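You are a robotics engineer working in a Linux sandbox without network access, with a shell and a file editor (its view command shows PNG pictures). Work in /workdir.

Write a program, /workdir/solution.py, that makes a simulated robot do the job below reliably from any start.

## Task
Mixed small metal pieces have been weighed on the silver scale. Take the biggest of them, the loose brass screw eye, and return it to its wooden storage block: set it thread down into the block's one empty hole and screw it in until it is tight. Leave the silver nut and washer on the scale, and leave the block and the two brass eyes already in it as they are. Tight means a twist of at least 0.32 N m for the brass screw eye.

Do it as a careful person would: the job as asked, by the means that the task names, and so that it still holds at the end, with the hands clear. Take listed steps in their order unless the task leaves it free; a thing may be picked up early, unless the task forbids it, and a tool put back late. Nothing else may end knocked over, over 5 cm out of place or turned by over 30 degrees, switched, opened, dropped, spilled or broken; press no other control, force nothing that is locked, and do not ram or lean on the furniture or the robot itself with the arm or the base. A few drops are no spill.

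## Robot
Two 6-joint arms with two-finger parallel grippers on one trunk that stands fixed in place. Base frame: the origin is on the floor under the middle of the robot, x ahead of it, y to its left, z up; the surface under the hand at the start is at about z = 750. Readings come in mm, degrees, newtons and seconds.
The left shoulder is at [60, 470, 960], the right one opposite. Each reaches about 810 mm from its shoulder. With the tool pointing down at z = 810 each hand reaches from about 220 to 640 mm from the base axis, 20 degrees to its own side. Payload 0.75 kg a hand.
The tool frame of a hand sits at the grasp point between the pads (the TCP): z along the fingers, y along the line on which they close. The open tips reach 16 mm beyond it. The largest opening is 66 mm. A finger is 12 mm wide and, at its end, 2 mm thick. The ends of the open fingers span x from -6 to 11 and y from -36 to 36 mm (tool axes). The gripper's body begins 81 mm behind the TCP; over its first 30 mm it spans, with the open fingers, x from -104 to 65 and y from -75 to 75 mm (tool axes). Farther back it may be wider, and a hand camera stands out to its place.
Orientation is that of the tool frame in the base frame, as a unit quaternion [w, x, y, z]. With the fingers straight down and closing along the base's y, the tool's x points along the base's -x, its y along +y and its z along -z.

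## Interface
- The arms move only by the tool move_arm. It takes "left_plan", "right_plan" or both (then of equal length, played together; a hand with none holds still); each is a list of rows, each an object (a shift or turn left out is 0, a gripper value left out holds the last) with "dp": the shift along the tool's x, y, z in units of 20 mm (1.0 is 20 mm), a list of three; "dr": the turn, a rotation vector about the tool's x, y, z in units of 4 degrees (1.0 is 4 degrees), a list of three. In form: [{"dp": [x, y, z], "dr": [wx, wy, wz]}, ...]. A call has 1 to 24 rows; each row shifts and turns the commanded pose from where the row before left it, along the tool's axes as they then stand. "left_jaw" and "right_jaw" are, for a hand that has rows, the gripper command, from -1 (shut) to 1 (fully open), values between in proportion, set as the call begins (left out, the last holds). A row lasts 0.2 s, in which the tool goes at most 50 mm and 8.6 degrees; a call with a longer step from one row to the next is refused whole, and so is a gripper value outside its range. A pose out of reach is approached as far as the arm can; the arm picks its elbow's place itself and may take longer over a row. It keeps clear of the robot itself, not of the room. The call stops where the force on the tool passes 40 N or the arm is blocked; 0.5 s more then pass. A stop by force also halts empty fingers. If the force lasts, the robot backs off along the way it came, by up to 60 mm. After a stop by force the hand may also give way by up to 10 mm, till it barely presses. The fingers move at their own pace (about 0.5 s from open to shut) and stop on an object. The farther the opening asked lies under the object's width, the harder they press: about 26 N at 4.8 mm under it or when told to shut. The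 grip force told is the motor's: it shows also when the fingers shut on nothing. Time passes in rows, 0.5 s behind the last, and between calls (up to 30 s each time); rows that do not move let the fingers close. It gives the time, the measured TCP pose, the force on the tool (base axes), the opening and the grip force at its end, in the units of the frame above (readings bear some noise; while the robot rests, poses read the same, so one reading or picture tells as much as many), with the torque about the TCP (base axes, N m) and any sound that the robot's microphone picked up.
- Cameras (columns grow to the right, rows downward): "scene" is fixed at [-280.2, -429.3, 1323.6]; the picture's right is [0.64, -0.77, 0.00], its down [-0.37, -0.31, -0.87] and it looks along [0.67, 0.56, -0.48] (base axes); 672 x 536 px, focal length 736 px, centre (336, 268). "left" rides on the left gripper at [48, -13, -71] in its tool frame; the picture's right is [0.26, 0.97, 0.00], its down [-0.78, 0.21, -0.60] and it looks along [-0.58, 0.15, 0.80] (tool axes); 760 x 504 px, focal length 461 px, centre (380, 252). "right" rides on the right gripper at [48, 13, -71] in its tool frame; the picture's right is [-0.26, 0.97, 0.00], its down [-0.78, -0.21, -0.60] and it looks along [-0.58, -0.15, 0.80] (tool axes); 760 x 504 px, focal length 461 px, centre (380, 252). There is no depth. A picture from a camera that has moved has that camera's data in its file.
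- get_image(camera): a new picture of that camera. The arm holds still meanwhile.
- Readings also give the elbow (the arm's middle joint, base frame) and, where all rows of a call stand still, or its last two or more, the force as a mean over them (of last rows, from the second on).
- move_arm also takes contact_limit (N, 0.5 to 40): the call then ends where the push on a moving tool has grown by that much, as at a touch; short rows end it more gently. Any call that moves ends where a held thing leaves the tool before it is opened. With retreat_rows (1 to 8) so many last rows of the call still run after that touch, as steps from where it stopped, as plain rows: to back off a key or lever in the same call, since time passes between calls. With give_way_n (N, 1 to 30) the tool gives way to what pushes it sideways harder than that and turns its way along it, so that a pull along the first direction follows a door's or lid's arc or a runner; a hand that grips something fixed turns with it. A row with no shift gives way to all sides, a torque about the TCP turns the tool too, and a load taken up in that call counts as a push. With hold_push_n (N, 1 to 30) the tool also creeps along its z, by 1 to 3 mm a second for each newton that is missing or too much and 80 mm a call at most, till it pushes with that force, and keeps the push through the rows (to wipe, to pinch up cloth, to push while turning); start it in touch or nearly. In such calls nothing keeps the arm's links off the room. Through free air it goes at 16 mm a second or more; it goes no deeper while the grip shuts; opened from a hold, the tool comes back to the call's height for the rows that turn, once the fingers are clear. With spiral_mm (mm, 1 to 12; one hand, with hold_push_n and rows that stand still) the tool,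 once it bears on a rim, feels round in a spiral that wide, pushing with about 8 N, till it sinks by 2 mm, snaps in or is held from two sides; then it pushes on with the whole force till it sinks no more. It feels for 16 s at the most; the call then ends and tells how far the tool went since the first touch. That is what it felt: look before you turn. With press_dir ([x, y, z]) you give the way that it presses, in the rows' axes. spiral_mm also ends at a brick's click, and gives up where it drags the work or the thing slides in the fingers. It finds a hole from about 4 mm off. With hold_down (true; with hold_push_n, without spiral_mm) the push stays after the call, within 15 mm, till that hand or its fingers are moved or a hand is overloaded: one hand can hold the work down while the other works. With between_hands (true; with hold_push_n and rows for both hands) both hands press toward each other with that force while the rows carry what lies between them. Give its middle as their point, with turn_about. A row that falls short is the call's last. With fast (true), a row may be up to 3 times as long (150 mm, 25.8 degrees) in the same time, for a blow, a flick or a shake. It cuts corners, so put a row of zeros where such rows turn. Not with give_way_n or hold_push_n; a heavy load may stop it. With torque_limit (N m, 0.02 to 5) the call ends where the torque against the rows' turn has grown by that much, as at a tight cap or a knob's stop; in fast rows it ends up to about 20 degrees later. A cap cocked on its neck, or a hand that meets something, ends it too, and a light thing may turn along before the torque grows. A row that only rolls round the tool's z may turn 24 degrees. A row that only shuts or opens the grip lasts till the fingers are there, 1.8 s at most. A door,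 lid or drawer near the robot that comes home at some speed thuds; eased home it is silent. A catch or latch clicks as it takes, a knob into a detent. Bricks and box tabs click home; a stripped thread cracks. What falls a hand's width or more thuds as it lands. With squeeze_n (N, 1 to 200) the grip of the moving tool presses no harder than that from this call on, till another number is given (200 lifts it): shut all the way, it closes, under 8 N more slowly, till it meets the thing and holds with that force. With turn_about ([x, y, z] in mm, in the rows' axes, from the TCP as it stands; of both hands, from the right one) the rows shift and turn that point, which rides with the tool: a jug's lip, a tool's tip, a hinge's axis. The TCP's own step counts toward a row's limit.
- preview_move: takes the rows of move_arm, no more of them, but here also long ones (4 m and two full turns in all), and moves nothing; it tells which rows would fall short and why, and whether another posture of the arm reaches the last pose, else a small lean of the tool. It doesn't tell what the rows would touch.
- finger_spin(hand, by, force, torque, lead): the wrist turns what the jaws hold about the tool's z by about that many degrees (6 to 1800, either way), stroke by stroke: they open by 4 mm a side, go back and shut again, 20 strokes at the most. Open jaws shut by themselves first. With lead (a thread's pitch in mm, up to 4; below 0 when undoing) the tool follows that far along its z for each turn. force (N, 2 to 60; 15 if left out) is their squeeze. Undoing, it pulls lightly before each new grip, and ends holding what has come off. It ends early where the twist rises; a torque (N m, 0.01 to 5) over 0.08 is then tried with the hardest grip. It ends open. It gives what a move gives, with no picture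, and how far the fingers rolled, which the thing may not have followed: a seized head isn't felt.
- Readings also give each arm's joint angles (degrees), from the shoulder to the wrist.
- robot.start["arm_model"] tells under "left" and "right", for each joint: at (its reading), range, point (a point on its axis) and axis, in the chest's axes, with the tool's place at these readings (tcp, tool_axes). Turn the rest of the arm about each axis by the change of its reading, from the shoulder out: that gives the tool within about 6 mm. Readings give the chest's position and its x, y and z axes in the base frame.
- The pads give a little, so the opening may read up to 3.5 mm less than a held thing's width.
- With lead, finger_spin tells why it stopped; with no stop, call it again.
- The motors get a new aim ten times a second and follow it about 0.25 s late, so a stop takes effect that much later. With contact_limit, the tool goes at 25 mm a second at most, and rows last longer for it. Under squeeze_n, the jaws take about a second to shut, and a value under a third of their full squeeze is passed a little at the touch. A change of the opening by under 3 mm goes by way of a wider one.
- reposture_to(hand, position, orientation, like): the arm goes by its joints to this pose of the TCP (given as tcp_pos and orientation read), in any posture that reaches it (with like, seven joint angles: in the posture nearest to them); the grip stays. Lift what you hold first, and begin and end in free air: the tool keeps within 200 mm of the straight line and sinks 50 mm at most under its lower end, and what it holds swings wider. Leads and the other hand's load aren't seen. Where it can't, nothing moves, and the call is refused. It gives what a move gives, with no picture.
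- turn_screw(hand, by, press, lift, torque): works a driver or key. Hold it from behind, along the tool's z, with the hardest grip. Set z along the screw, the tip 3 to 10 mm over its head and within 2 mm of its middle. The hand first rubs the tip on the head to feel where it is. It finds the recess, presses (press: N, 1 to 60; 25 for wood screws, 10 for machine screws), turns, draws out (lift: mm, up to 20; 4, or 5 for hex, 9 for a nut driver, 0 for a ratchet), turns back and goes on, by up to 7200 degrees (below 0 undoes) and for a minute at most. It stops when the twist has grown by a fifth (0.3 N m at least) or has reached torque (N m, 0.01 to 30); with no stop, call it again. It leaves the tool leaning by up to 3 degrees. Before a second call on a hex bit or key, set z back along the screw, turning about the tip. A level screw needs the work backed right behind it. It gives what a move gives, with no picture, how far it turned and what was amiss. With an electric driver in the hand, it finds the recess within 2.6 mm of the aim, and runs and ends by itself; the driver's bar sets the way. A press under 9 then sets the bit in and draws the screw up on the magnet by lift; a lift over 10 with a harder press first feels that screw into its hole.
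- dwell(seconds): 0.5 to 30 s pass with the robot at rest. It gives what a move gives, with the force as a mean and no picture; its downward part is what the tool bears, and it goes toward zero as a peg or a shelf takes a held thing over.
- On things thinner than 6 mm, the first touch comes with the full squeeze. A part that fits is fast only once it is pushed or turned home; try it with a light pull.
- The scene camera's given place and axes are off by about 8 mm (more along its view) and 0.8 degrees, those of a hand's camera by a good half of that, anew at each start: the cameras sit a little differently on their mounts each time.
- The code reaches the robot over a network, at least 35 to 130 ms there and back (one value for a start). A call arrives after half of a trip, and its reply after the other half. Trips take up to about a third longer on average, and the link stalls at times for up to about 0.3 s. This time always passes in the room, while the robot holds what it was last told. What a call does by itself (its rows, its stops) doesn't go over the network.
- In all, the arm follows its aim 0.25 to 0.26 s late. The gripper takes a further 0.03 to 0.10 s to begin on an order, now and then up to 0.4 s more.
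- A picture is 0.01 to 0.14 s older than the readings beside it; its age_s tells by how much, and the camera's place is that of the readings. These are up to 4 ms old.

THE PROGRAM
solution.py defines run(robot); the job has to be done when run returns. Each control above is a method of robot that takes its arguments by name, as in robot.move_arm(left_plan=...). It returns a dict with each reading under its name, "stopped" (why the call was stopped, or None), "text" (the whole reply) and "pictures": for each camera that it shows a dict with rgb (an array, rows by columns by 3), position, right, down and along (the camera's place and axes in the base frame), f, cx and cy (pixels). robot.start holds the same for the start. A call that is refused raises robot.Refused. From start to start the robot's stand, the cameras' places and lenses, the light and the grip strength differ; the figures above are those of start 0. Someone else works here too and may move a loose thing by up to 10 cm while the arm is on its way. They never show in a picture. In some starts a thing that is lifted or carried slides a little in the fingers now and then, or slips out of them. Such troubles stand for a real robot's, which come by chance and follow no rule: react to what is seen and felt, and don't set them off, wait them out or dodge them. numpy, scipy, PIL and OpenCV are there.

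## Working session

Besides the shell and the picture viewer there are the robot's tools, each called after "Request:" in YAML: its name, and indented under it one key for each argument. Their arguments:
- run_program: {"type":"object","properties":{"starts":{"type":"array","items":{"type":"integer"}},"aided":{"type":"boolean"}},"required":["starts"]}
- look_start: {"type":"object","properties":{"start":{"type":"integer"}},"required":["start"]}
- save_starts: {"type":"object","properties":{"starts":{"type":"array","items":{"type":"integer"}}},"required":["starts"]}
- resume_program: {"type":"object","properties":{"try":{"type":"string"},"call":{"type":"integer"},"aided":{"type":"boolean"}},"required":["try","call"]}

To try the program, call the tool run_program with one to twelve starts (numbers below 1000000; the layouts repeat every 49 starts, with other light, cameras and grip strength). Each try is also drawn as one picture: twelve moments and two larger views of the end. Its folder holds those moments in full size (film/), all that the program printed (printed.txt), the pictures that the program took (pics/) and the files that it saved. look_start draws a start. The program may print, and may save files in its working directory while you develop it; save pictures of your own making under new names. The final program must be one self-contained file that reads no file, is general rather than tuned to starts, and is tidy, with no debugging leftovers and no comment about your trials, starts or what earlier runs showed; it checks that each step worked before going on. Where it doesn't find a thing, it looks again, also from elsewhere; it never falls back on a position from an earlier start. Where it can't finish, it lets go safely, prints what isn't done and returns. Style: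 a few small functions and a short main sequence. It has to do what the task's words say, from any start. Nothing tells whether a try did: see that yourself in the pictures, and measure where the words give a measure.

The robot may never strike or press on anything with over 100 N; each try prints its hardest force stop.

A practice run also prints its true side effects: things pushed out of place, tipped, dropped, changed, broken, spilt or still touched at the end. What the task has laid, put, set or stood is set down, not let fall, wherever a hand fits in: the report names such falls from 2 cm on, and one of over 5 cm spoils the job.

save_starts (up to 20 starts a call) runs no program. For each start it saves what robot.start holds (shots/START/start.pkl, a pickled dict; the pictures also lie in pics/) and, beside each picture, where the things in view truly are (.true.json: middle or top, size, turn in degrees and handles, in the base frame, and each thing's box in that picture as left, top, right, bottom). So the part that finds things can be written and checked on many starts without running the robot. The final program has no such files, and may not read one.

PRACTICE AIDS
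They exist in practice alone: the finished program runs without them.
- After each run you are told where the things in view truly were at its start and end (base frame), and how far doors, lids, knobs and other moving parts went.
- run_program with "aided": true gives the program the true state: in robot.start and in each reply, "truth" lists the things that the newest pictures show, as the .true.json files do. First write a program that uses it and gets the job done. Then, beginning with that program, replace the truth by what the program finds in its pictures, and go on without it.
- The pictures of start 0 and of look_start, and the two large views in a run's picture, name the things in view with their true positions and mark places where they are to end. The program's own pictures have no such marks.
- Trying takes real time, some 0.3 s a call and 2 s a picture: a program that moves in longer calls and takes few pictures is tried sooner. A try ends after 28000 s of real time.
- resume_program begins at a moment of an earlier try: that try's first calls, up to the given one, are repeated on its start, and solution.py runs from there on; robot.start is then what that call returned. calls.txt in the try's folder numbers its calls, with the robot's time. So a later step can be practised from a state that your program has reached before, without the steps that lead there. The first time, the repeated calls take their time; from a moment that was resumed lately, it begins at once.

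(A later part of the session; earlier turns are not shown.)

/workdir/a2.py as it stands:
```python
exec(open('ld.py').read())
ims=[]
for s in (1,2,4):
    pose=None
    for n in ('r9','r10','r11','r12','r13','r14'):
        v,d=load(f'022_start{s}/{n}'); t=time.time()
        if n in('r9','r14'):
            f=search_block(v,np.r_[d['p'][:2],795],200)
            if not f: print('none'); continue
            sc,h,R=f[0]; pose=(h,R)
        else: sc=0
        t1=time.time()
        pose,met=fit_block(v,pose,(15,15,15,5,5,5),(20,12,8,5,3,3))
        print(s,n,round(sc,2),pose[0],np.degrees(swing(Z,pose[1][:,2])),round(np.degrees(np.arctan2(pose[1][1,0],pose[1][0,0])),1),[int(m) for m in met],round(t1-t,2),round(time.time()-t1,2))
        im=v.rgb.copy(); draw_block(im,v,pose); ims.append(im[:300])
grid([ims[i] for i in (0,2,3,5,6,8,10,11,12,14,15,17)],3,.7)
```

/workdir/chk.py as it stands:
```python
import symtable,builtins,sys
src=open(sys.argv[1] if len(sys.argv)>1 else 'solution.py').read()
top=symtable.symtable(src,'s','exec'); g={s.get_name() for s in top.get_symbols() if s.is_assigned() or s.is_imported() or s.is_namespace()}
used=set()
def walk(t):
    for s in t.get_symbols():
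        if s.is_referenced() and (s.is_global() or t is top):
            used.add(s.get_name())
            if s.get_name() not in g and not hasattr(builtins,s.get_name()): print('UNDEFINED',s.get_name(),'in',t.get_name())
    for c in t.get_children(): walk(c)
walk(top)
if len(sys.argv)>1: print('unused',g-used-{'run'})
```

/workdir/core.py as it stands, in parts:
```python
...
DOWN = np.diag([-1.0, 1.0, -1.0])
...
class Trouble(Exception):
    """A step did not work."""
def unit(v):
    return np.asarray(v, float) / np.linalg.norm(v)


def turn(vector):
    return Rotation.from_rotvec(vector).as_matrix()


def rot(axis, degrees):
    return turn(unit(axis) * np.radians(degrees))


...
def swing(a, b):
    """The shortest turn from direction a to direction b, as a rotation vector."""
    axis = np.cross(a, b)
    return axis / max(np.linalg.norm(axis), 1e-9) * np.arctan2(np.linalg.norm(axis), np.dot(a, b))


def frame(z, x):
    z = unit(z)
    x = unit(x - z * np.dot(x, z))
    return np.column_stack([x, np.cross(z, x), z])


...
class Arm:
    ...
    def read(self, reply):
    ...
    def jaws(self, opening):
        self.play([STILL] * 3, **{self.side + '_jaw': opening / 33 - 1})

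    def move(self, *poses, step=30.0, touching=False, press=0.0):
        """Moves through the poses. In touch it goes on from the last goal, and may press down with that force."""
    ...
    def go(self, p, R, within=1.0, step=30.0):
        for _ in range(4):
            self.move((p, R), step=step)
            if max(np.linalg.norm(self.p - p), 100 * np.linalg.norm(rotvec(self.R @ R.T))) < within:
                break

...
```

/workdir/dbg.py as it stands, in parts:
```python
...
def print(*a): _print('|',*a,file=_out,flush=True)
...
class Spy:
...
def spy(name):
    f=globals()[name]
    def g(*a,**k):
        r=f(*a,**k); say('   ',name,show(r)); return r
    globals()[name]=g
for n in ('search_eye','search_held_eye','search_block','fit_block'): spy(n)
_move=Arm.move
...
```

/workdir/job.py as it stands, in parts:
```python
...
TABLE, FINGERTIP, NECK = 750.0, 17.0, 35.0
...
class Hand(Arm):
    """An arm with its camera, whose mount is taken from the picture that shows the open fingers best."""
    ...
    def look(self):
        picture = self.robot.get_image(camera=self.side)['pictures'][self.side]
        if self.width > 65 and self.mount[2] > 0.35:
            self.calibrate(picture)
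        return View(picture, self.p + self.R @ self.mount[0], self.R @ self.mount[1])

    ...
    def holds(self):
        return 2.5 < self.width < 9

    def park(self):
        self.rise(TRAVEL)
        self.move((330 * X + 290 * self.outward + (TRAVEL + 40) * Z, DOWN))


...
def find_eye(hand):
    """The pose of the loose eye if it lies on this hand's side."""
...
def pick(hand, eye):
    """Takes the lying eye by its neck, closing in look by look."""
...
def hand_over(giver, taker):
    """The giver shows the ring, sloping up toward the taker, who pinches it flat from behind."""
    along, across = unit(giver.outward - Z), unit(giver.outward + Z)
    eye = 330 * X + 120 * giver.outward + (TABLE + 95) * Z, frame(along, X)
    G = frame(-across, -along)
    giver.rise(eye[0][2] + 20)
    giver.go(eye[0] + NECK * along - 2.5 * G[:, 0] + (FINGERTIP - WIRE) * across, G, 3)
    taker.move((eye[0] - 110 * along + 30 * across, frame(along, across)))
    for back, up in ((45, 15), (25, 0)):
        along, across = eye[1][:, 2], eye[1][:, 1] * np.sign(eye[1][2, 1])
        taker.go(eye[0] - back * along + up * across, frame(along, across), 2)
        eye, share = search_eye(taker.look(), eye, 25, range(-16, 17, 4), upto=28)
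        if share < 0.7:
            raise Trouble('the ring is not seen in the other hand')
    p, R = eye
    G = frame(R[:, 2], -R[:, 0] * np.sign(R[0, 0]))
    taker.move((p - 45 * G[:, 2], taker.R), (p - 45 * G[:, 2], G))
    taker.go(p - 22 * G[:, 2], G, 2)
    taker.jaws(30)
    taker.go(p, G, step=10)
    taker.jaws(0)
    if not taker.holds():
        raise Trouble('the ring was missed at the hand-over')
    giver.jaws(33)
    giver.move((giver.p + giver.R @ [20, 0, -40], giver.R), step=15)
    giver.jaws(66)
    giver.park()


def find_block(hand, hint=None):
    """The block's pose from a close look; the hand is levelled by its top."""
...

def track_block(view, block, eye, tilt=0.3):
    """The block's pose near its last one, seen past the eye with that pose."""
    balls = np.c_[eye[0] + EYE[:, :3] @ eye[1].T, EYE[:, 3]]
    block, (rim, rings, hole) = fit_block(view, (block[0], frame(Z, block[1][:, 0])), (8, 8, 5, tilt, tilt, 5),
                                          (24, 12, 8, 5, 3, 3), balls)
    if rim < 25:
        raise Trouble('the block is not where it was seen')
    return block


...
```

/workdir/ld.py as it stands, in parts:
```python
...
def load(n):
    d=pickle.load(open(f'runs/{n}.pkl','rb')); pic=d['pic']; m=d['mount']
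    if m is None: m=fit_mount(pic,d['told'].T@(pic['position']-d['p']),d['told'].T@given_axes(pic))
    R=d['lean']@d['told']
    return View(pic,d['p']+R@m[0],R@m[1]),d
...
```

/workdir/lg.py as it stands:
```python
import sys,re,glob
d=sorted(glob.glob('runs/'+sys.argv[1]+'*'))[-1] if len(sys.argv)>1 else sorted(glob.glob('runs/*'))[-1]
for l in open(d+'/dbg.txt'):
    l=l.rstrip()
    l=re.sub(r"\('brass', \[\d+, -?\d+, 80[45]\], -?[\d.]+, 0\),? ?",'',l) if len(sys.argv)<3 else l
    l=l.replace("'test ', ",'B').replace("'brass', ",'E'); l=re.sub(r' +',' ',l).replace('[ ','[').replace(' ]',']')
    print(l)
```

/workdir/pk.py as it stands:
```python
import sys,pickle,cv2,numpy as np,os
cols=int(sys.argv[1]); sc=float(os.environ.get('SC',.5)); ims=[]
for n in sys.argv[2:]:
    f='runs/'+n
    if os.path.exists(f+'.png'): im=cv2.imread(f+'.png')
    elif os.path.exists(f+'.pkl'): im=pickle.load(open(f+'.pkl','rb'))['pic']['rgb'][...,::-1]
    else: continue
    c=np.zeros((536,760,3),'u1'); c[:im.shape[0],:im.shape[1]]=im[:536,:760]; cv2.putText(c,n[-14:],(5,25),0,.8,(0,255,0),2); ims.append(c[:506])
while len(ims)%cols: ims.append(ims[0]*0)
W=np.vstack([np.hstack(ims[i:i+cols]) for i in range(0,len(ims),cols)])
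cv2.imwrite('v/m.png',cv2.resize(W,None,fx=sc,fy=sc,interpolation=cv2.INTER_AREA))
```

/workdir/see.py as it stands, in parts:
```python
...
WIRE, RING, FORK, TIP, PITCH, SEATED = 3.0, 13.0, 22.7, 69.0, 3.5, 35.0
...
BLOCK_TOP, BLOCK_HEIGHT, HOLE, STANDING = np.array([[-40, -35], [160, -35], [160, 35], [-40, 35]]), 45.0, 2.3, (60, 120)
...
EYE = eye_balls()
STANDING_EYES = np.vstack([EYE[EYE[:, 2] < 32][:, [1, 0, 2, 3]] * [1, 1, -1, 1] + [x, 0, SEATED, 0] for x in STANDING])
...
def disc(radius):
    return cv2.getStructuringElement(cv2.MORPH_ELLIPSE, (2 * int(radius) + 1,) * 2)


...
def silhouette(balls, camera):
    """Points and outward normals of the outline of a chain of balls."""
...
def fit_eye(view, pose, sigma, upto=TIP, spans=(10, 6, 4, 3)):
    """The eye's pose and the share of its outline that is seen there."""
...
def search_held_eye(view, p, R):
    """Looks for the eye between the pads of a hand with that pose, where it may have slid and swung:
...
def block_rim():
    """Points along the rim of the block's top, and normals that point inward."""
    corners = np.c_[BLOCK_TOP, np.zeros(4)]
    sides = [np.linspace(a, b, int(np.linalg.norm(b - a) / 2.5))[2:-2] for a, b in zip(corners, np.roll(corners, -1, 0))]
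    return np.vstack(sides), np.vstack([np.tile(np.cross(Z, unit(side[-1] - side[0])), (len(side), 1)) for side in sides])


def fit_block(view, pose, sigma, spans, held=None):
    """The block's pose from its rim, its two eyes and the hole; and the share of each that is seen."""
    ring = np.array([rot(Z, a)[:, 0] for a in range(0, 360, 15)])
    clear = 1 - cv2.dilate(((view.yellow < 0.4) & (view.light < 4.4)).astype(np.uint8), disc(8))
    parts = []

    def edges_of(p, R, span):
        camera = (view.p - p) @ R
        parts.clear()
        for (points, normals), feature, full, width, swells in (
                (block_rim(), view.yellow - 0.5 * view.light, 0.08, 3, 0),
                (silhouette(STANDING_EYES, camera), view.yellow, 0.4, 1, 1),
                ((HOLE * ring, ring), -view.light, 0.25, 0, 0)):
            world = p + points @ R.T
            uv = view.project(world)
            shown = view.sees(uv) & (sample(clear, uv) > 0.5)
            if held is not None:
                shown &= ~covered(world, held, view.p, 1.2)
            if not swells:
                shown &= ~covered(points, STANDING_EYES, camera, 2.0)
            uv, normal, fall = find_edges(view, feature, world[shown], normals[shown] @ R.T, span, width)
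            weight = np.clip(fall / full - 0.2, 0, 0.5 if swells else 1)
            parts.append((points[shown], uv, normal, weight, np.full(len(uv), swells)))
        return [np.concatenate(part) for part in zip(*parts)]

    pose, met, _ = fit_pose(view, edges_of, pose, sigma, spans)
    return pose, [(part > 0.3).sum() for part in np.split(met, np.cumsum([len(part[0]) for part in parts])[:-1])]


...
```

View /workdir/v/m.png

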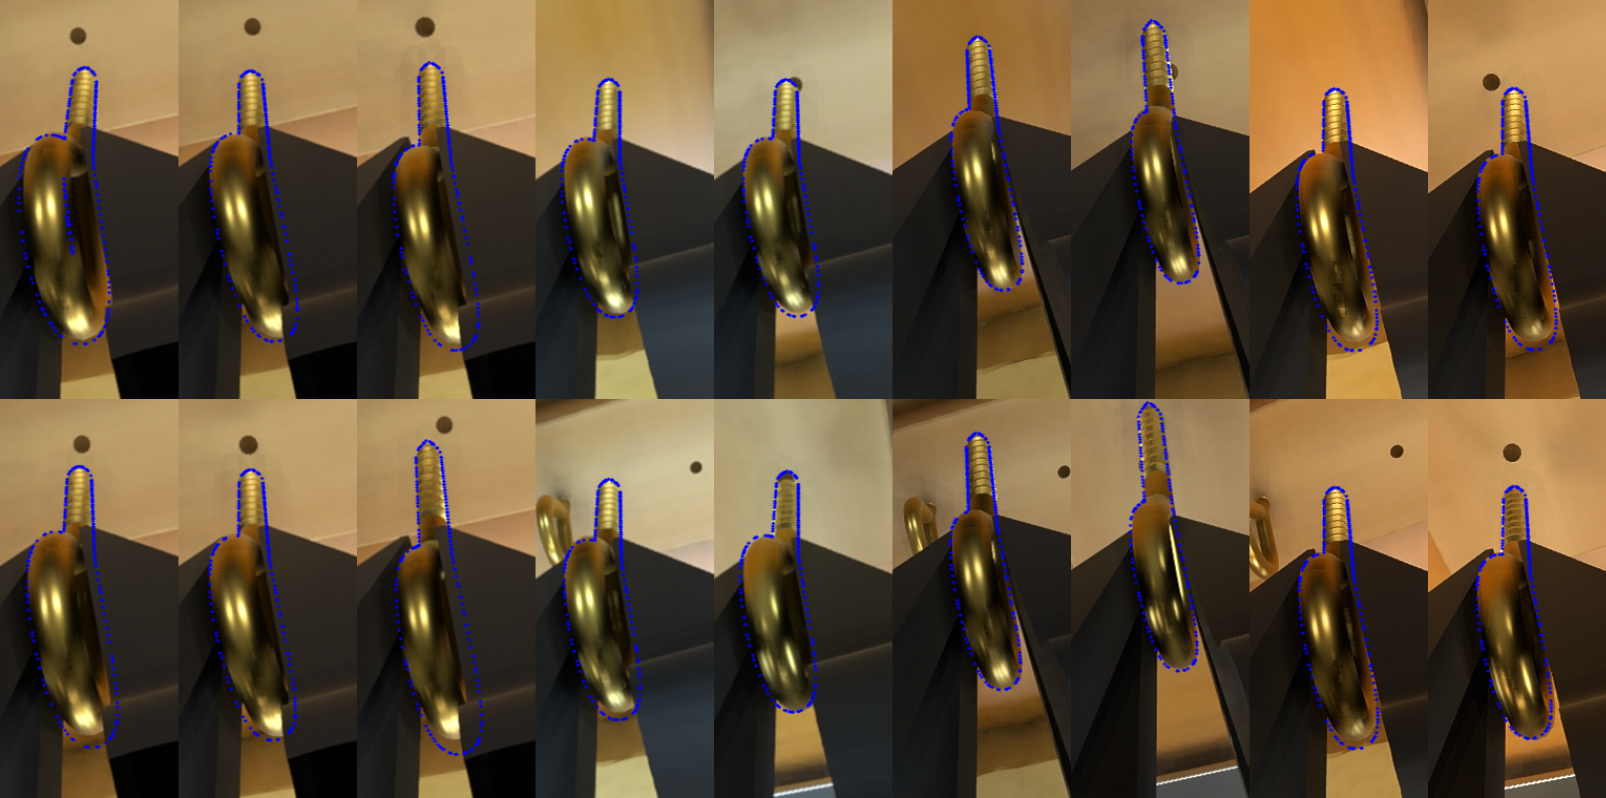

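```bash
cd /workdir; python3 - <<'E'
s=open('job.py').read()
s=s.replace("""    G = frame(R[:, 2], -R[:, 0] * np.sign(R[0, 0]))
""","""    G = frame(R[:, 2], -R[:, 0] * np.sign(R[0, 0])) @ rot(Y, -6)
""")
a=s.index("def track_block(")
s=s[:a]+'''def rolled(degrees):
    """The hand upright, that far into a stroke."""
    return DOWN @ rot(Z, degrees - 105)


def track_block(view, block, eye, tilt=0.3):
    """The block's pose near its last one, seen past the eye with that pose."""
    balls = np.c_[eye[0] + EYE[:, :3] @ eye[1].T, EYE[:, 3]]
    guess = block[0], frame(Z, block[1][:, 0])
    block, (rim, rings, hole) = fit_block(view, guess, (6, 6, 4, tilt, tilt, 4), (24, 12, 8, 5, 3, 3), balls)
    if rim < 20:
        raise Trouble('the block is not where it was seen')
    return block


def line_up(hand, block):
    """Holds the eye upright with its tip close beside the hole. Gives the block's pose and the eye's in tool axes."""
    hand.go(block[0] + (TIP + 35) * Z + rolled(0) @ [-10, 8, 0], rolled(0), 3)
    for _ in range(6):
        view = hand.look()
        eye, score = search_held_eye(view, hand.p, hand.R)
        if score < 0.35:
            raise Trouble('the tip is not seen beyond the fingers')
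        block = track_block(view, block, eye)
        held = (eye[0] - hand.p) @ hand.R, hand.R.T @ eye[1]
        R, tip = turn(swing(rolled(0) @ held[1][:, 2], -Z)) @ rolled(0), held[0] + TIP * held[1][:, 2]
        p = block[0] - R @ (tip + 15 * unit(tip - hand.mount[0]) - 9 * Y)
        if np.linalg.norm(p - hand.p) < 5 and eye[1][2, 2] < -np.cos(np.radians(3)):
            return block, held
        hand.go(p, R, 1.5, step=10)
    raise Trouble('the tip does not settle over the hole')


def start_thread(hand, block):
    """Sets the tip on the hole and gives half a turn, with a light pull halfway to try the thread."""
    block, held = line_up(hand, block)
    hole, R, tip = block[0], hand.R, held[0] + TIP * held[1][:, 2]
    sight = R @ unit(tip - hand.mount[0])
    hand.go(hole - R @ tip - 9 * sight, R, 0.6, step=4)
    for depth in np.arange(-4, 12, 2.0):
        p = hole - R @ tip + depth * sight
        hand.move((p, R), step=2, touching=True)
        if hand.p[2] - p[2] > 2.2:
            break
    tip = R.T @ (hole - p - (p[2] - hand.p[2]) / sight[2] * -sight)

    def poses(angles, lift):
        return [(hole - rot(-Z, a) @ R @ tip + (lift - PITCH * a / 360) * Z, rot(-Z, a) @ R) for a in angles]

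    try:
        hand.move(*poses(range(0, 91, 15), -2.5), touching=True)
        (p, halfway), = poses([90], 0)
        places = []
        for shift in ([0, 0, 0], [3, 5, 6]):
            before = hand.p
            hand.move((p + shift, halfway), step=3, touching=True)
            eye = hand.p + hand.R @ held[0], hand.R @ held[1]
            block = track_block(hand.look(), (block[0] + len(places) * (hand.p - before), block[1]), eye, 1.0)
            places.append(block[0] - hand.p)
        if np.linalg.norm(places[1] - places[0]) > 3.5:
            raise Trouble('the thread did not take')
        hand.move(*poses([90], 0), step=3, touching=True)
        hand.move(*poses(range(90, 181, 15), 0), touching=True)
    except Trouble:
        hand.move(*poses(range(90, -61, -15), 1), touching=True)
        raise
    return hole, block[1]


def inspect(hand, block, height, roll):
    """Lets go of the ring, whose plane is at that roll, and looks at its face. Gives the block's pose and the ring's height."""
    hand.jaws(46)
    p = block[0] + height * Z
    hand.move((p, rolled(roll)), (p, rolled(roll - 90)))
    view = hand.look()
    block = track_block(view, block, (p, rolled(roll)))
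    eye, share = fit_eye(view, (block[0] + height * Z, rolled(roll)), (2, 2, 3, 0.5, 0.5, 5), upto=30)
    if share < 0.5:
        raise Trouble('the eye is not seen standing in the hole')
    return block, eye[0][2] - block[0][2]


def grip_ring(hand, p):
    hand.move((np.r_[p[:2], hand.p[2]], rolled(0)))
    hand.go(p, rolled(0), 0.8, step=10)
    hand.jaws(0)
    if not hand.holds():
        raise Trouble('the fingers missed the ring')


def run_down(hand, block):
    """Turns the eye in by half turns until it is about to seat."""
    height = TIP - PITCH / 2
    while True:
        block, seen = inspect(hand, block, height, 180)
        height = min(height, seen + 1)
        if height < SEATED + 0.9 * PITCH:
            return block, height
        p = block[0] + height * Z
        grip_ring(hand, p)
        hand.move(*[(p - PITCH * a / 360 * Z, rolled(a)) for a in (90, 180)], touching=True)
        height -= PITCH / 2


def tighten(hand, block, height, press=25.0):
    """Turns on with the fingertips pressing the block down, until the ring's twist pries the pads apart."""
    for _ in range(5):
        p = block[0] + FINGERTIP * Z
        grip_ring(hand, p + 3 * Z)
        shut, roll = hand.width, 0
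        hand.move((p - Z, rolled(0)), step=1, touching=True, press=press)
        while roll < 180 or (hand.torque[2] > 0.3 and roll < 205):
            roll += 3 if hand.torque[2] > 0.3 else 6
            hand.move((p - Z, rolled(roll)), touching=True, press=press)
            if hand.width > shut + 2.5:
                break
        tight = hand.width > shut + 2.5
        hand.move((p + Z, rolled(roll - 12 * tight)), step=1, touching=True)
        block, height = inspect(hand, block, height, roll)
        if tight:
            return
'''
open('job.py','w').write(s)
s=open('dbg.py').read()
s=s.replace("'search_block','fit_block'): spy(n)","'search_block','fit_block','inspect'): spy(n)")
open('dbg.py','w').write(s)
E
cat > exp15.py <<'E'
def run(robot):
    robot=Spy(robot)
    L,A=Hand(robot,'left'),Hand(robot,'right')
    try:
        block=find_block(A)
        eye=find_eye(L); pick(L,eye); hand_over(L,A)
        block=find_block(A,block)
        block=start_thread(A,block)
        block,h=run_down(A,block)
        tighten(A,block,h)
        A.park()
    except Trouble as t: print(t)
E
cat core.py see.py job.py dbg.py exp15.py > solution.py; python3 chk.py; grep -n "tip = R.T" job.py
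```

```text
184:    tip = R.T @ (hole - p - (p[2] - hand.p[2]) / sight[2] * -sight)
```

```bash
cd /workdir; sed -i 's|    tip = R.T @ (hole - p - (p\[2\] - hand.p\[2\]) / sight\[2\] \* -sight)|    tip = R.T @ (hole - p - sight * (hand.p[2] - p[2]) / sight[2])|' job.py; cat core.py see.py job.py dbg.py exp15.py > solution.py; python3 chk.py
```

```text
(no output)
```

Request:
run_program:
  starts: [6]
  aided: true

```text
start 6: the program ran to its end; ended at 204 s after 112 calls; force stops 0; side effects: none; picture: runs/025_start6/film.png
truly, at the start (base frame, mm): test block middle [310.0, -130.0, 772.0], turned -90.0 degrees; brass screw eye middle [310.0, -190.0, 804.0], turned -90.0 degrees; brass screw eye middle [310.0, -130.0, 804.0], turned -90.0 degrees; brass screw eye middle [330.0, 191.0, 771.0], turned -95.0 degrees; parts scale tare button middle [244.0, 155.0, 769.0], slid to -0.0 (shut 0.0, open 2.0); parts scale middle [330.0, 210.0, 759.0], turned -90.0 degrees; nut middle [390.0, 250.0, 772.0], turned -90.0 degrees; washer middle [290.0, 265.0, 769.0], turned -90.0 degrees; screw eye middle [646.0, -67.0, 793.0], turned -75.0 degrees; spring clamp middle [647.0, 40.0, 796.0], turned 60.0 degrees; clamp lever middle [662.0, 33.0, 796.0], turned to -0.0 degrees (shut 0.0, open 27.0); clamp lever middle [709.0, -82.0, 796.0], turned to -0.0 degrees (shut 0.0, open 27.0); clamp tray middle [512.0, 410.0, 766.0], turned -90.0 degrees; spring clamp middle [708.0, -66.0, 796.0], turned 1.0 degrees; foam pad middle [685.0, 8.0, 770.0]
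truly, at the end (base frame, mm): test block middle [311.0, -123.0, 772.0], turned -92.0 degrees; brass screw eye middle [314.0, -63.0, 826.0], turned -164.0 degrees; brass screw eye middle [311.0, -123.0, 804.0], turned -92.0 degrees; brass screw eye middle [309.0, -183.0, 804.0], turned -92.0 degrees; washer middle [290.0, 265.0, 769.0], turned -90.0 degrees; nut middle [390.0, 250.0, 772.0], turned -90.0 degrees; parts scale middle [330.0, 210.0, 759.0], turned -90.0 degrees; parts scale tare button middle [244.0, 155.0, 769.0], slid to -0.0 (shut 0.0, open 2.0); clamp tray middle [512.0, 410.0, 766.0], turned -90.0 degrees; screw eye middle [646.0, -67.0, 793.0], turned -75.0 degrees; spring clamp middle [647.0, 40.0, 796.0], turned 60.0 degrees; clamp lever middle [662.0, 33.0, 796.0], turned to -0.0 degrees (shut 0.0, open 27.0); foam pad middle [685.0, 8.0, 770.0]; spring clamp middle [708.0, -66.0, 796.0], turned 1.0 degrees; clamp lever middle [709.0, -82.0, 796.0], turned to -0.0 degrees (shut 0.0, open 27.0); eye tray middle [512.0, 565.0, 766.0], turned -90.0 degrees
truly, parts that move: parts scale tare button slides from 0 (shut) to 2 (open) mm: -0 at the start, -0 to -0 on the way, -0 at the end; clamp lever turns from 0 (shut) to 27 (open) degrees: -0 at the start, -0 to -0 on the way, -0 at the end; clamp lever turns from 0 (shut) to 27 (open) degrees: -0 at the start, -0 to -0 on the way, -0 at the end; clamp lever turns from 0 (shut) to 27 (open) degrees: -0 at the start, -0 to -0 on the way, -0 at the end
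```

```bash
cd /workdir; python3 lg.py | cut -c1-170
```

```text
v1 r [363.4 -131.8 1020.4] w 65.8 m 0.2 [(B[310, -130, 772], -90.0, 0), (E[330, 191, 771], -95.0, 90)]
 search_block ([[291.75 -56.75 795.] z[0. 0. 1.] x[0.03 -1. 0.]], 0.93)
v2 r [258.1 -87.8 933.8] w 65.8 m 0.2 [(B[310, -130, 772], -90.0, 0), (E[330, 191, 771], -95.0, 90)]
 search_block ([[296.5 -70.5 795.] z[0. 0. 1.] x[-0. -1. 0.]], 0.72)
 fit_block ([[296.93 -70.54 793.52] z[0.07 -0.03 1.] x[-0.01 -1. -0.03]], (126, 193, 3))
v3 l [371.9 129.6 1017.9] w 66.0 m 0.3 [(B[310, -130, 772], -90.0, 0), (E[330, 191, 771], -95.0, 90)]
 search_eye ([[331.47 184.73 762.67] z[0.04 1. 0.02] x[-1. 0.04 -0.]], 0.91)
v4 l [330.2 168.2 867.5] w 66.0 m 0.3 [(B[310, -130, 772], -90.0, 0), (E[330, 191, 771], -95.0, 90),]
 search_eye ([[332.23 177.49 764.81] z[0.04 1. 0.06] x[-1. 0.05 -0.02]], 0.93)
v5 l [332.1 170. 825.9] w 66.0 m 0.3 [(B[310, -130, 772], -90.0, 0), (E[330, 191, 771], -95.0, 90),]
 search_eye ([[331.83 175.99 765.18] z[0.05 1. 0.08] x[-1. 0.05 -0.01]], 0.95)
v6 l [332.2 185.3 802.4] w 66.0 m 0.3 [(B[310, -130, 772], -90.0, 0), (E[330, 191, 771], -95.0, 90),]
 search_eye ([[331.13 173.78 766.95] z[0.05 1. 0.06] x[-1. 0.05 -0.03]], 0.91)
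 l T [333. 211.2 779.9] err [-0.16 -0.08 2.59] [-0.3 -0.2 0.] F [0.6 -0.3 12.2] tz -0.03 w 20.2 q6 130
 l T [332.8 211.1 783.3] err [0. -0.1 0.9] [-0.2 -0.3 0.] F [4.7 -3.6 -8.6] tz 0.08 w 19.8 q6 131
 shut l 4.7 [332.5 210.9 784.5] [0.6 -0.5 -2.2]
v7 r [330.1 98.9 887.2] w 65.8 m 0.2 [(B[310, -130, 772], -90.0, 0), (E[334, 140, 828], -88.0, 48),]
 search_eye ([[345.4 118.06 852.06] z[0.03 0.76 -0.65] x[1. 0. 0.04]], 1.00)
v8 r [346. 99.4 867.2] w 65.8 m 0.2 [(B[310, -130, 772], -90.0, 0), (E[334, 140, 828], -88.0, 48),]
 search_eye ([[346.57 118.54 851.85] z[0.04 0.76 -0.64] x[1. -0.01 0.05]], 0.97)
 shut r 5.4 [347.1 118.3 851.1] [-8.7 -14.8 4.9]
v9 r [269.6 -103.6 936.6] w 5.4 m 0.2 [(B[310, -130, 772], -90.0, 0), (E[270, -100, 911], -90.0, 6),]
 search_block ([[296.51 -69.38 795.99] z[0. 0. 1.] x[-0. -1. 0.]], 0.97)
 fit_block ([[297.13 -69.68 794.47] z[0.06 -0.03 1.] x[-0.01 -1. -0.03]], (102, 233, 24))
v10 r [294.4 -67.8 900.] w 5.4 m 0.2 [(B[310, -130, 772], -90.0, 0), (E[298, -69, 873], 16.0, 9),]
 search_held_eye ([[294.66 -68.77 901.] z[0.05 -0.15 -0.99] x[0.26 -0.95 0.16]], 0.60)
 fit_block ([[307.31 -73.09 797.03] z[0. 0. 1.] x[-0.02 -1. 0.]], (45, 0, 24))
v11 r [298.6 -80.2 880.] w 5.4 m 0.2 [(B[310, -130, 772], -90.0, 0), (E[299, -79, 851], 16.0, 0),]
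 search_held_eye ([[299.03 -79.92 879.01] z[-0.01 -0.02 -1.] x[0.26 -0.97 0.02]], 0.60)
 fit_block ([[310.81 -69.84 796.74] z[-0. -0. 1.] x[-0.02 -1. -0.]], (50, 0, 1))
 r T [310.8 -70.5 870.4] err [1.25 1.18 0.7] [0.2 0.1 0.] F [-8.8 -12.7 1.5] tz 0.09 w 5.4 q6 -59
 r T [310.8 -69.7 868.6] err [2.37 0.7 1.14] [0.3 -0. -0.] F [-0.1 -1. 3.4] tz 0.05 w 5.4 q6 -59
 r T [310.8 -68.9 866.7] err [2.18 0.01 1.38] [0.3 -0. -0.] F [0.4 -0.6 4.6] tz 0.1 w 5.4 q6 -59
 r T [310.8 -68.1 864.9] err [2.3 -0.17 1.02] [0.2 0. 0.] F [-9.7 -14.5 2.6] tz 0.1 w 5.4 q6 -59
 r T [310.8 -67.3 863.] err [2.81 -0.35 2.86] [0.3 -0.1 -0.] F [-9.5 -13.6 2.7] tz 0.05 w 5.4 q6 -59
 r T [312.1 -69.8 862.5] err [1.21 -1.56 -1.62] [-0.3 0.2 0.1] F [-9. -15.3 -1.4] tz 0.02 w 5.4 q6 44
 r T [312.1 -69.8 865.] err [1.21 -1.36 -3.62] [-0.3 0.1 -0.] F [2. 3.1 -12.2] tz 0.02 w 5.4 q6 44
v12 r [313.3 -71.2 861.4] w 5.4 m 0.2 [(B[312, -126, 773], -91.0, 0), (E[313, -66, 838], -74.0, 0),]
 fit_block ([[311.78 -71.56 796.22] z[-0.01 -0. 1.] x[-0.03 -1. -0.]], (35, 163, 0))
 r T [315.1 -64.8 871.] err [0.31 -2.06 -3.92] [-0.3 0.5 -0.2] F [-10.5 -16.4 -4.4] tz 0.01 w 5.5 q6 44
v13 r [315.4 -66.9 867.1] w 5.5 m 0.2 [(B[313, -119, 776], -92.0, 2), (E[315, -62, 843], -74.0, 2), (E[313, -121, 808], -92.0, 2), (E[311, -180, 806], -92.0, 2)]
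 fit_block ([[313.33 -65.21 802.13] z[0. -0.02 1.] x[-0.05 -1. -0.02]], (36, 147, 9))
 r T [312.1 -69.8 865.] err [0.31 -1.46 -2.62] [-0.1 0.4 0.1] F [10.7 18. -4.7] tz -0.09 w 5.4 q6 44
 r T [310.8 -71.1 864.2] err [-0.31 0.12 -2.95] [-0.2 0.4 0.2] F [-9.5 -17.4 -3.6] tz 0.09 w 5.4 q6 134
v14 r [311.8 -69.6 860.8] w 45.6 m 0.2 [(B[312, -125, 772], -93.0, 0), (E[315, -65, 836], -164.0, 0),]
 fit_block ([[312.42 -68.13 797.35] z[-0. -0. 1.] x[-0.06 -1. -0.]], (25, 147, 0))
 inspect ([[312.42 -68.13 797.35] z[-0. -0. 1.] x[-0.06 -1. -0.]], 66.64)
 shut r 5.0 [312.9 -68.4 865.3] [-0.6 1.2 -3.3]
 r T [312.4 -68.1 862.8] err [-0.82 -0.57 0.25] [0.1 0. 0.2] F [-0.4 -0.3 6.4] tz 0.02 w 5.0 q6 129
v15 r [312.5 -67.5 863.3] w 46.2 m 0.2 [(B[311, -125, 772], -92.0, 0), (E[313, -65, 835], 16.0, 0),]
 fit_block ([[311.17 -67.71 797.1] z[0. -0. 1.] x[-0.05 -1. -0.]], (26, 149, 9))
 inspect ([[311.17 -67.71 797.1] z[0. -0. 1.] x[-0.05 -1. -0.]], 64.86)
 shut r 4.9 [311.1 -67.5 862.8] [-4.5 -6. 1.1]
 r T [311.2 -67.7 860.9] err [0.03 -1.29 0.25] [-0.2 -0.1 0.2] F [1.2 0.3 8.1] tz 0.11 w 4.9 q6 129
v16 r [311.3 -67.9 861.2] w 45.7 m 0.2 [(B[311, -125, 772], -92.0, 0), (E[313, -65, 833], -164.0, 0),]
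 fit_block ([[310.98 -67.83 797.23] z[-0. -0. 1.] x[-0.05 -1. -0.]], (24, 152, 0))
 inspect ([[310.98 -67.83 797.23] z[-0. -0. 1.] x[-0.05 -1. -0.]], 62.94)
 shut r 5.1 [311. -68. 861.5] [-8.5 -14.6 1.6]
 r T [311. -67.8 859.2] err [0.82 0.93 0.77] [0.2 -0.1 0.2] F [2.9 4. 8.7] tz 0.07 w 5.1 q6 129
v17 r [312.2 -66.4 860.4] w 45.9 m 0.2 [(B[311, -123, 772], -92.0, 0), (E[314, -64, 831], 16.0, 0),]
 fit_block ([[311.34 -66.56 797.25] z[-0. -0. 1.] x[-0.05 -1. -0.]], (23, 146, 0))
 inspect ([[311.34 -66.56 797.25] z[-0. -0. 1.] x[-0.05 -1. -0.]], 61.49)
 shut r 4.9 [311.9 -66. 859.] [-4.7 -4.7 4.7]
 r T [311.3 -66.6 857.5] err [0.76 -0.24 -0.2] [0.1 0. 0.3] F [7.1 7.3 11.2] tz 0.09 w 4.9 q6 129
v18 r [311.7 -65.7 857.5] w 45.4 m 0.2 [(B[311, -123, 772], -92.0, 0), (E[314, -63, 830], -164.0, 0),]
 fit_block ([[311.92 -66.27 797.12] z[-0. -0. 1.] x[-0.05 -1. -0.]], (20, 145, 0))
 inspect ([[311.92 -66.27 797.12] z[-0. -0. 1.] x[-0.05 -1. -0.]], 59.55)
 shut r 5.2 [311.6 -66.2 857.1] [7.4 13. 0.3]
 r T [311.9 -66.3 855.6] err [0.38 -0.43 -0.72] [-0.1 -0.1 -0.] F [-0.7 -1.5 4.5] tz 0.02 w 5.2 q6 130
v19 r [312.9 -66. 855.8] w 46.0 m 0.2 [(B[311, -123, 772], -92.0, 0), (E[314, -63, 828], 16.0, 0),]
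 fit_block ([[312.26 -66.19 797.4] z[-0. -0. 1.] x[-0.06 -1. -0.]], (20, 148, 0))
 inspect ([[312.26 -66.19 797.4] z[-0. -0. 1.] x[-0.06 -1. -0.]], 58.17)
 shut r 5.3 [312. -65.5 856.3] [0.4 1.9 0.3]
 r T [312.3 -66.2 854.1] err [0.24 -0.81 0.45] [-0.2 0.1 0.2] F [-0.4 0. 9.2] tz 0.05 w 5.2 q6 129
v20 r [313.1 -65.2 853.5] w 45.9 m 0.2 [(B[311, -123, 772], -92.0, 0), (E[314, -63, 826], -164.0, 0),]
 fit_block ([[311.87 -65.86 797.21] z[-0. -0. 1.] x[-0.06 -1. -0.]], (19, 146, 0))
| the block is not where it was seen
```

```bash
cd /workdir; SC=.55 python3 pk.py 3 025_start6/v2 025_start6/v10 025_start6/v11 025_start6/v12 025_start6/v14 025_start6/v20
```

```text
(no output)
```

View /workdir/v/m.png

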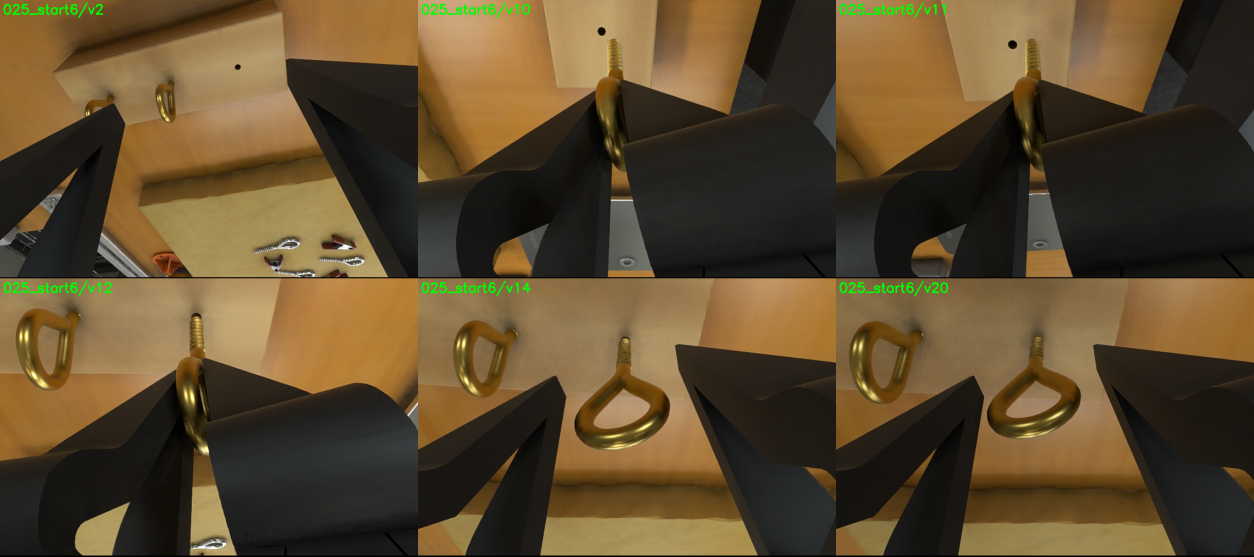

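```bash
cd /workdir; python3 - <<'E'
s=open('see.py').read()
s=s.replace("""    clear = 1 - cv2.dilate(((view.yellow < 0.4) & (view.light < 4.4)).astype(np.uint8), disc(8))
""","""    fingers = ((view.yellow < 0.35) & (view.light < 4.4)).astype(np.uint8)
    clear = 1 - cv2.dilate(cv2.morphologyEx(fingers, cv2.MORPH_OPEN, disc(13)), disc(10))
""")
s=s.replace("""        for (points, normals), feature, full, width, swells in (
                (block_rim(), view.yellow - 0.5 * view.light, 0.08, 3, 0),
                (silhouette(STANDING_EYES, camera), view.yellow, 0.4, 1, 1),
                ((HOLE * ring, ring), -view.light, 0.25, 0, 0)):""","""        for (points, normals), feature, full, most, width, swells in (
                (block_rim(), view.yellow - 0.5 * view.light, 0.08, 1, 3, 0),
                (silhouette(STANDING_EYES, camera), view.yellow, 0.4, 0.5, 1, 1),
                ((HOLE * ring, ring), -view.light, 0.25, 2, 0, 0)):""")
s=s.replace("0, 0.5 if swells else 1)","0, most)")
open('see.py','w').write(s)
s=open('job.py').read()
s=s.replace("""    if rim < 20:
        raise Trouble('the block is not where it was seen')
    return block
""","""    if rim + rings / 3 < 30 or hole < hole_points:
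        raise Trouble('the block is not where it was seen')
    return block
""")
s=s.replace("def track_block(view, block, eye, tilt=0.3):","def track_block(view, block, eye, tilt=0.3, hole_points=0):")
s=s.replace("        block = track_block(view, block, eye)\n","        block = track_block(view, block, eye, hole_points=10)\n")
s=s.replace("""    for depth in np.arange(-4, 12, 2.0):
        p = hole - R @ tip + depth * sight
        hand.move((p, R), step=2, touching=True)
        if hand.p[2] - p[2] > 2.2:
            break
    tip = R.T @ (hole - p - sight * (hand.p[2] - p[2]) / sight[2])
""","""    aside = np.zeros(3)
    for depth in np.arange(-7, 12, 2.0):
        p = hole - R @ tip + depth * sight
        hand.move((p - aside, R), step=2, touching=True)
        reached = p + sight * (hand.p[2] - p[2]) / sight[2]
        if reached[2] - p[2] > 2.2:
            break
        aside += 0.7 * (hand.p - reached)
    tip = R.T @ (hole - reached)
""")
s=s.replace("hand.go(hole - R @ tip - 9 * sight, R, 0.6, step=4)","hand.go(hole - R @ tip - 10 * sight, R, 0.7, step=4)")
s=s.replace("""    hand.move((p, rolled(roll)), (p, rolled(roll - 90)))
""","""    hand.move((p, rolled(roll)), (p + rolled(roll - 90) @ [10, 0, -25], rolled(roll - 90)))
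""")
s=s.replace("hand.move((np.r_[p[:2], hand.p[2]], rolled(0)))","hand.move((np.r_[p[:2], hand.p[2] - 10], rolled(0)))")
open('job.py','w').write(s)
E
cat > a10.py <<'E'
exec(open('ld.py').read())
for n,p in (('v2',[296.5,-70.5,795]),('v10',[306,-73,797]),('v11',[307.3,-73,797])):
    v,d=load('025_start6/'+n); print(fit_block(v,(np.array(p,float),frame(Z,-Y)),(6,6,4,.3,.3,4) if n!='v2' else (15,15,15,5,5,5),(24,12,8,5,3,3)))
E
python3 a10.py; python3 a2.py | cut -c1-100;  cat core.py see.py job.py dbg.py exp15.py > solution.py; python3 chk.py
```

```text
((array([297.01, -70.46, 793.83]), array([[-0.01,  1.  ,  0.06],
       [-1.  , -0.01, -0.03],
       [-0.03, -0.06,  1.  ]])), [np.int64(125), np.int64(189), np.int64(24)])
((array([307.34, -73.06, 796.98]), array([[-0.02,  1.  ,  0.  ],
       [-1.  , -0.02,  0.  ],
       [ 0.  , -0.  ,  1.  ]])), [np.int64(49), np.int64(0), np.int64(24)])
((array([310.05, -71.46, 798.94]), array([[-0.02,  1.  , -0.  ],
       [-1.  , -0.02, -0.  ],
       [-0.  ,  0.  ,  1.  ]])), [np.int64(36), np.int64(0), np.int64(24)])Traceback (most recent call last):
  File "/workdir/a2.py", line 10, in <module>
    sc,h,R=f[0]; pose=(h,R)
    ^^^^^^
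ValueError: not enough values to unpack (expected 3, got 2)
```

Request:
run_program:
  starts: [6]
  aided: true

```text
start 6: the program ran to its end; ended at 650 s after 391 calls; force stops 0; side effects: none; picture: runs/026_start6/film.png
truly, at the start (base frame, mm): test block middle [310.0, -130.0, 772.0], turned -90.0 degrees; brass screw eye middle [310.0, -190.0, 804.0], turned -90.0 degrees; brass screw eye middle [310.0, -130.0, 804.0], turned -90.0 degrees; brass screw eye middle [330.0, 191.0, 771.0], turned -95.0 degrees; parts scale tare button middle [244.0, 155.0, 769.0], slid to -0.0 (shut 0.0, open 2.0); parts scale middle [330.0, 210.0, 759.0], turned -90.0 degrees; nut middle [390.0, 250.0, 772.0], turned -90.0 degrees; washer middle [290.0, 265.0, 769.0], turned -90.0 degrees; screw eye middle [646.0, -67.0, 793.0], turned -75.0 degrees; spring clamp middle [647.0, 40.0, 796.0], turned 60.0 degrees; clamp lever middle [662.0, 33.0, 796.0], turned to -0.0 degrees (shut 0.0, open 27.0); clamp lever middle [709.0, -82.0, 796.0], turned to -0.0 degrees (shut 0.0, open 27.0); clamp tray middle [512.0, 410.0, 766.0], turned -90.0 degrees; spring clamp middle [708.0, -66.0, 796.0], turned 1.0 degrees; foam pad middle [685.0, 8.0, 770.0]
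truly, at the end (base frame, mm): test block middle [267.0, -107.0, 772.0], turned -130.0 degrees; brass screw eye middle [305.0, -61.0, 804.0], turned -38.0 degrees; brass screw eye middle [267.0, -107.0, 804.0], turned -130.0 degrees; brass screw eye middle [229.0, -153.0, 804.0], turned -130.0 degrees; washer middle [290.0, 265.0, 769.0], turned -90.0 degrees; nut middle [390.0, 250.0, 772.0], turned -90.0 degrees; parts scale middle [330.0, 210.0, 759.0], turned -90.0 degrees; parts scale tare button middle [244.0, 155.0, 769.0], slid to -0.0 (shut 0.0, open 2.0); clamp tray middle [512.0, 410.0, 766.0], turned -90.0 degrees; screw eye middle [646.0, -67.0, 793.0], turned -75.0 degrees; spring clamp middle [647.0, 40.0, 796.0], turned 60.0 degrees; clamp lever middle [662.0, 33.0, 796.0], turned to -0.0 degrees (shut 0.0, open 27.0); foam pad middle [685.0, 8.0, 770.0]; eye tray middle [512.0, 565.0, 766.0], turned -90.0 degrees; spring clamp middle [708.0, -66.0, 796.0], turned 1.0 degrees; clamp lever middle [709.0, -82.0, 796.0], turned to -0.0 degrees (shut 0.0, open 27.0)
truly, parts that move: parts scale tare button slides from 0 (shut) to 2 (open) mm: -0 at the start, -0 to -0 on the way, -0 at the end; clamp lever turns from 0 (shut) to 27 (open) degrees: -0 at the start, -0 to -0 on the way, -0 at the end; clamp lever turns from 0 (shut) to 27 (open) degrees: -0 at the start, -0 to -0 on the way, -0 at the end; clamp lever turns from 0 (shut) to 27 (open) degrees: -0 at the start, -0 to -0 on the way, -0 at the end
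```

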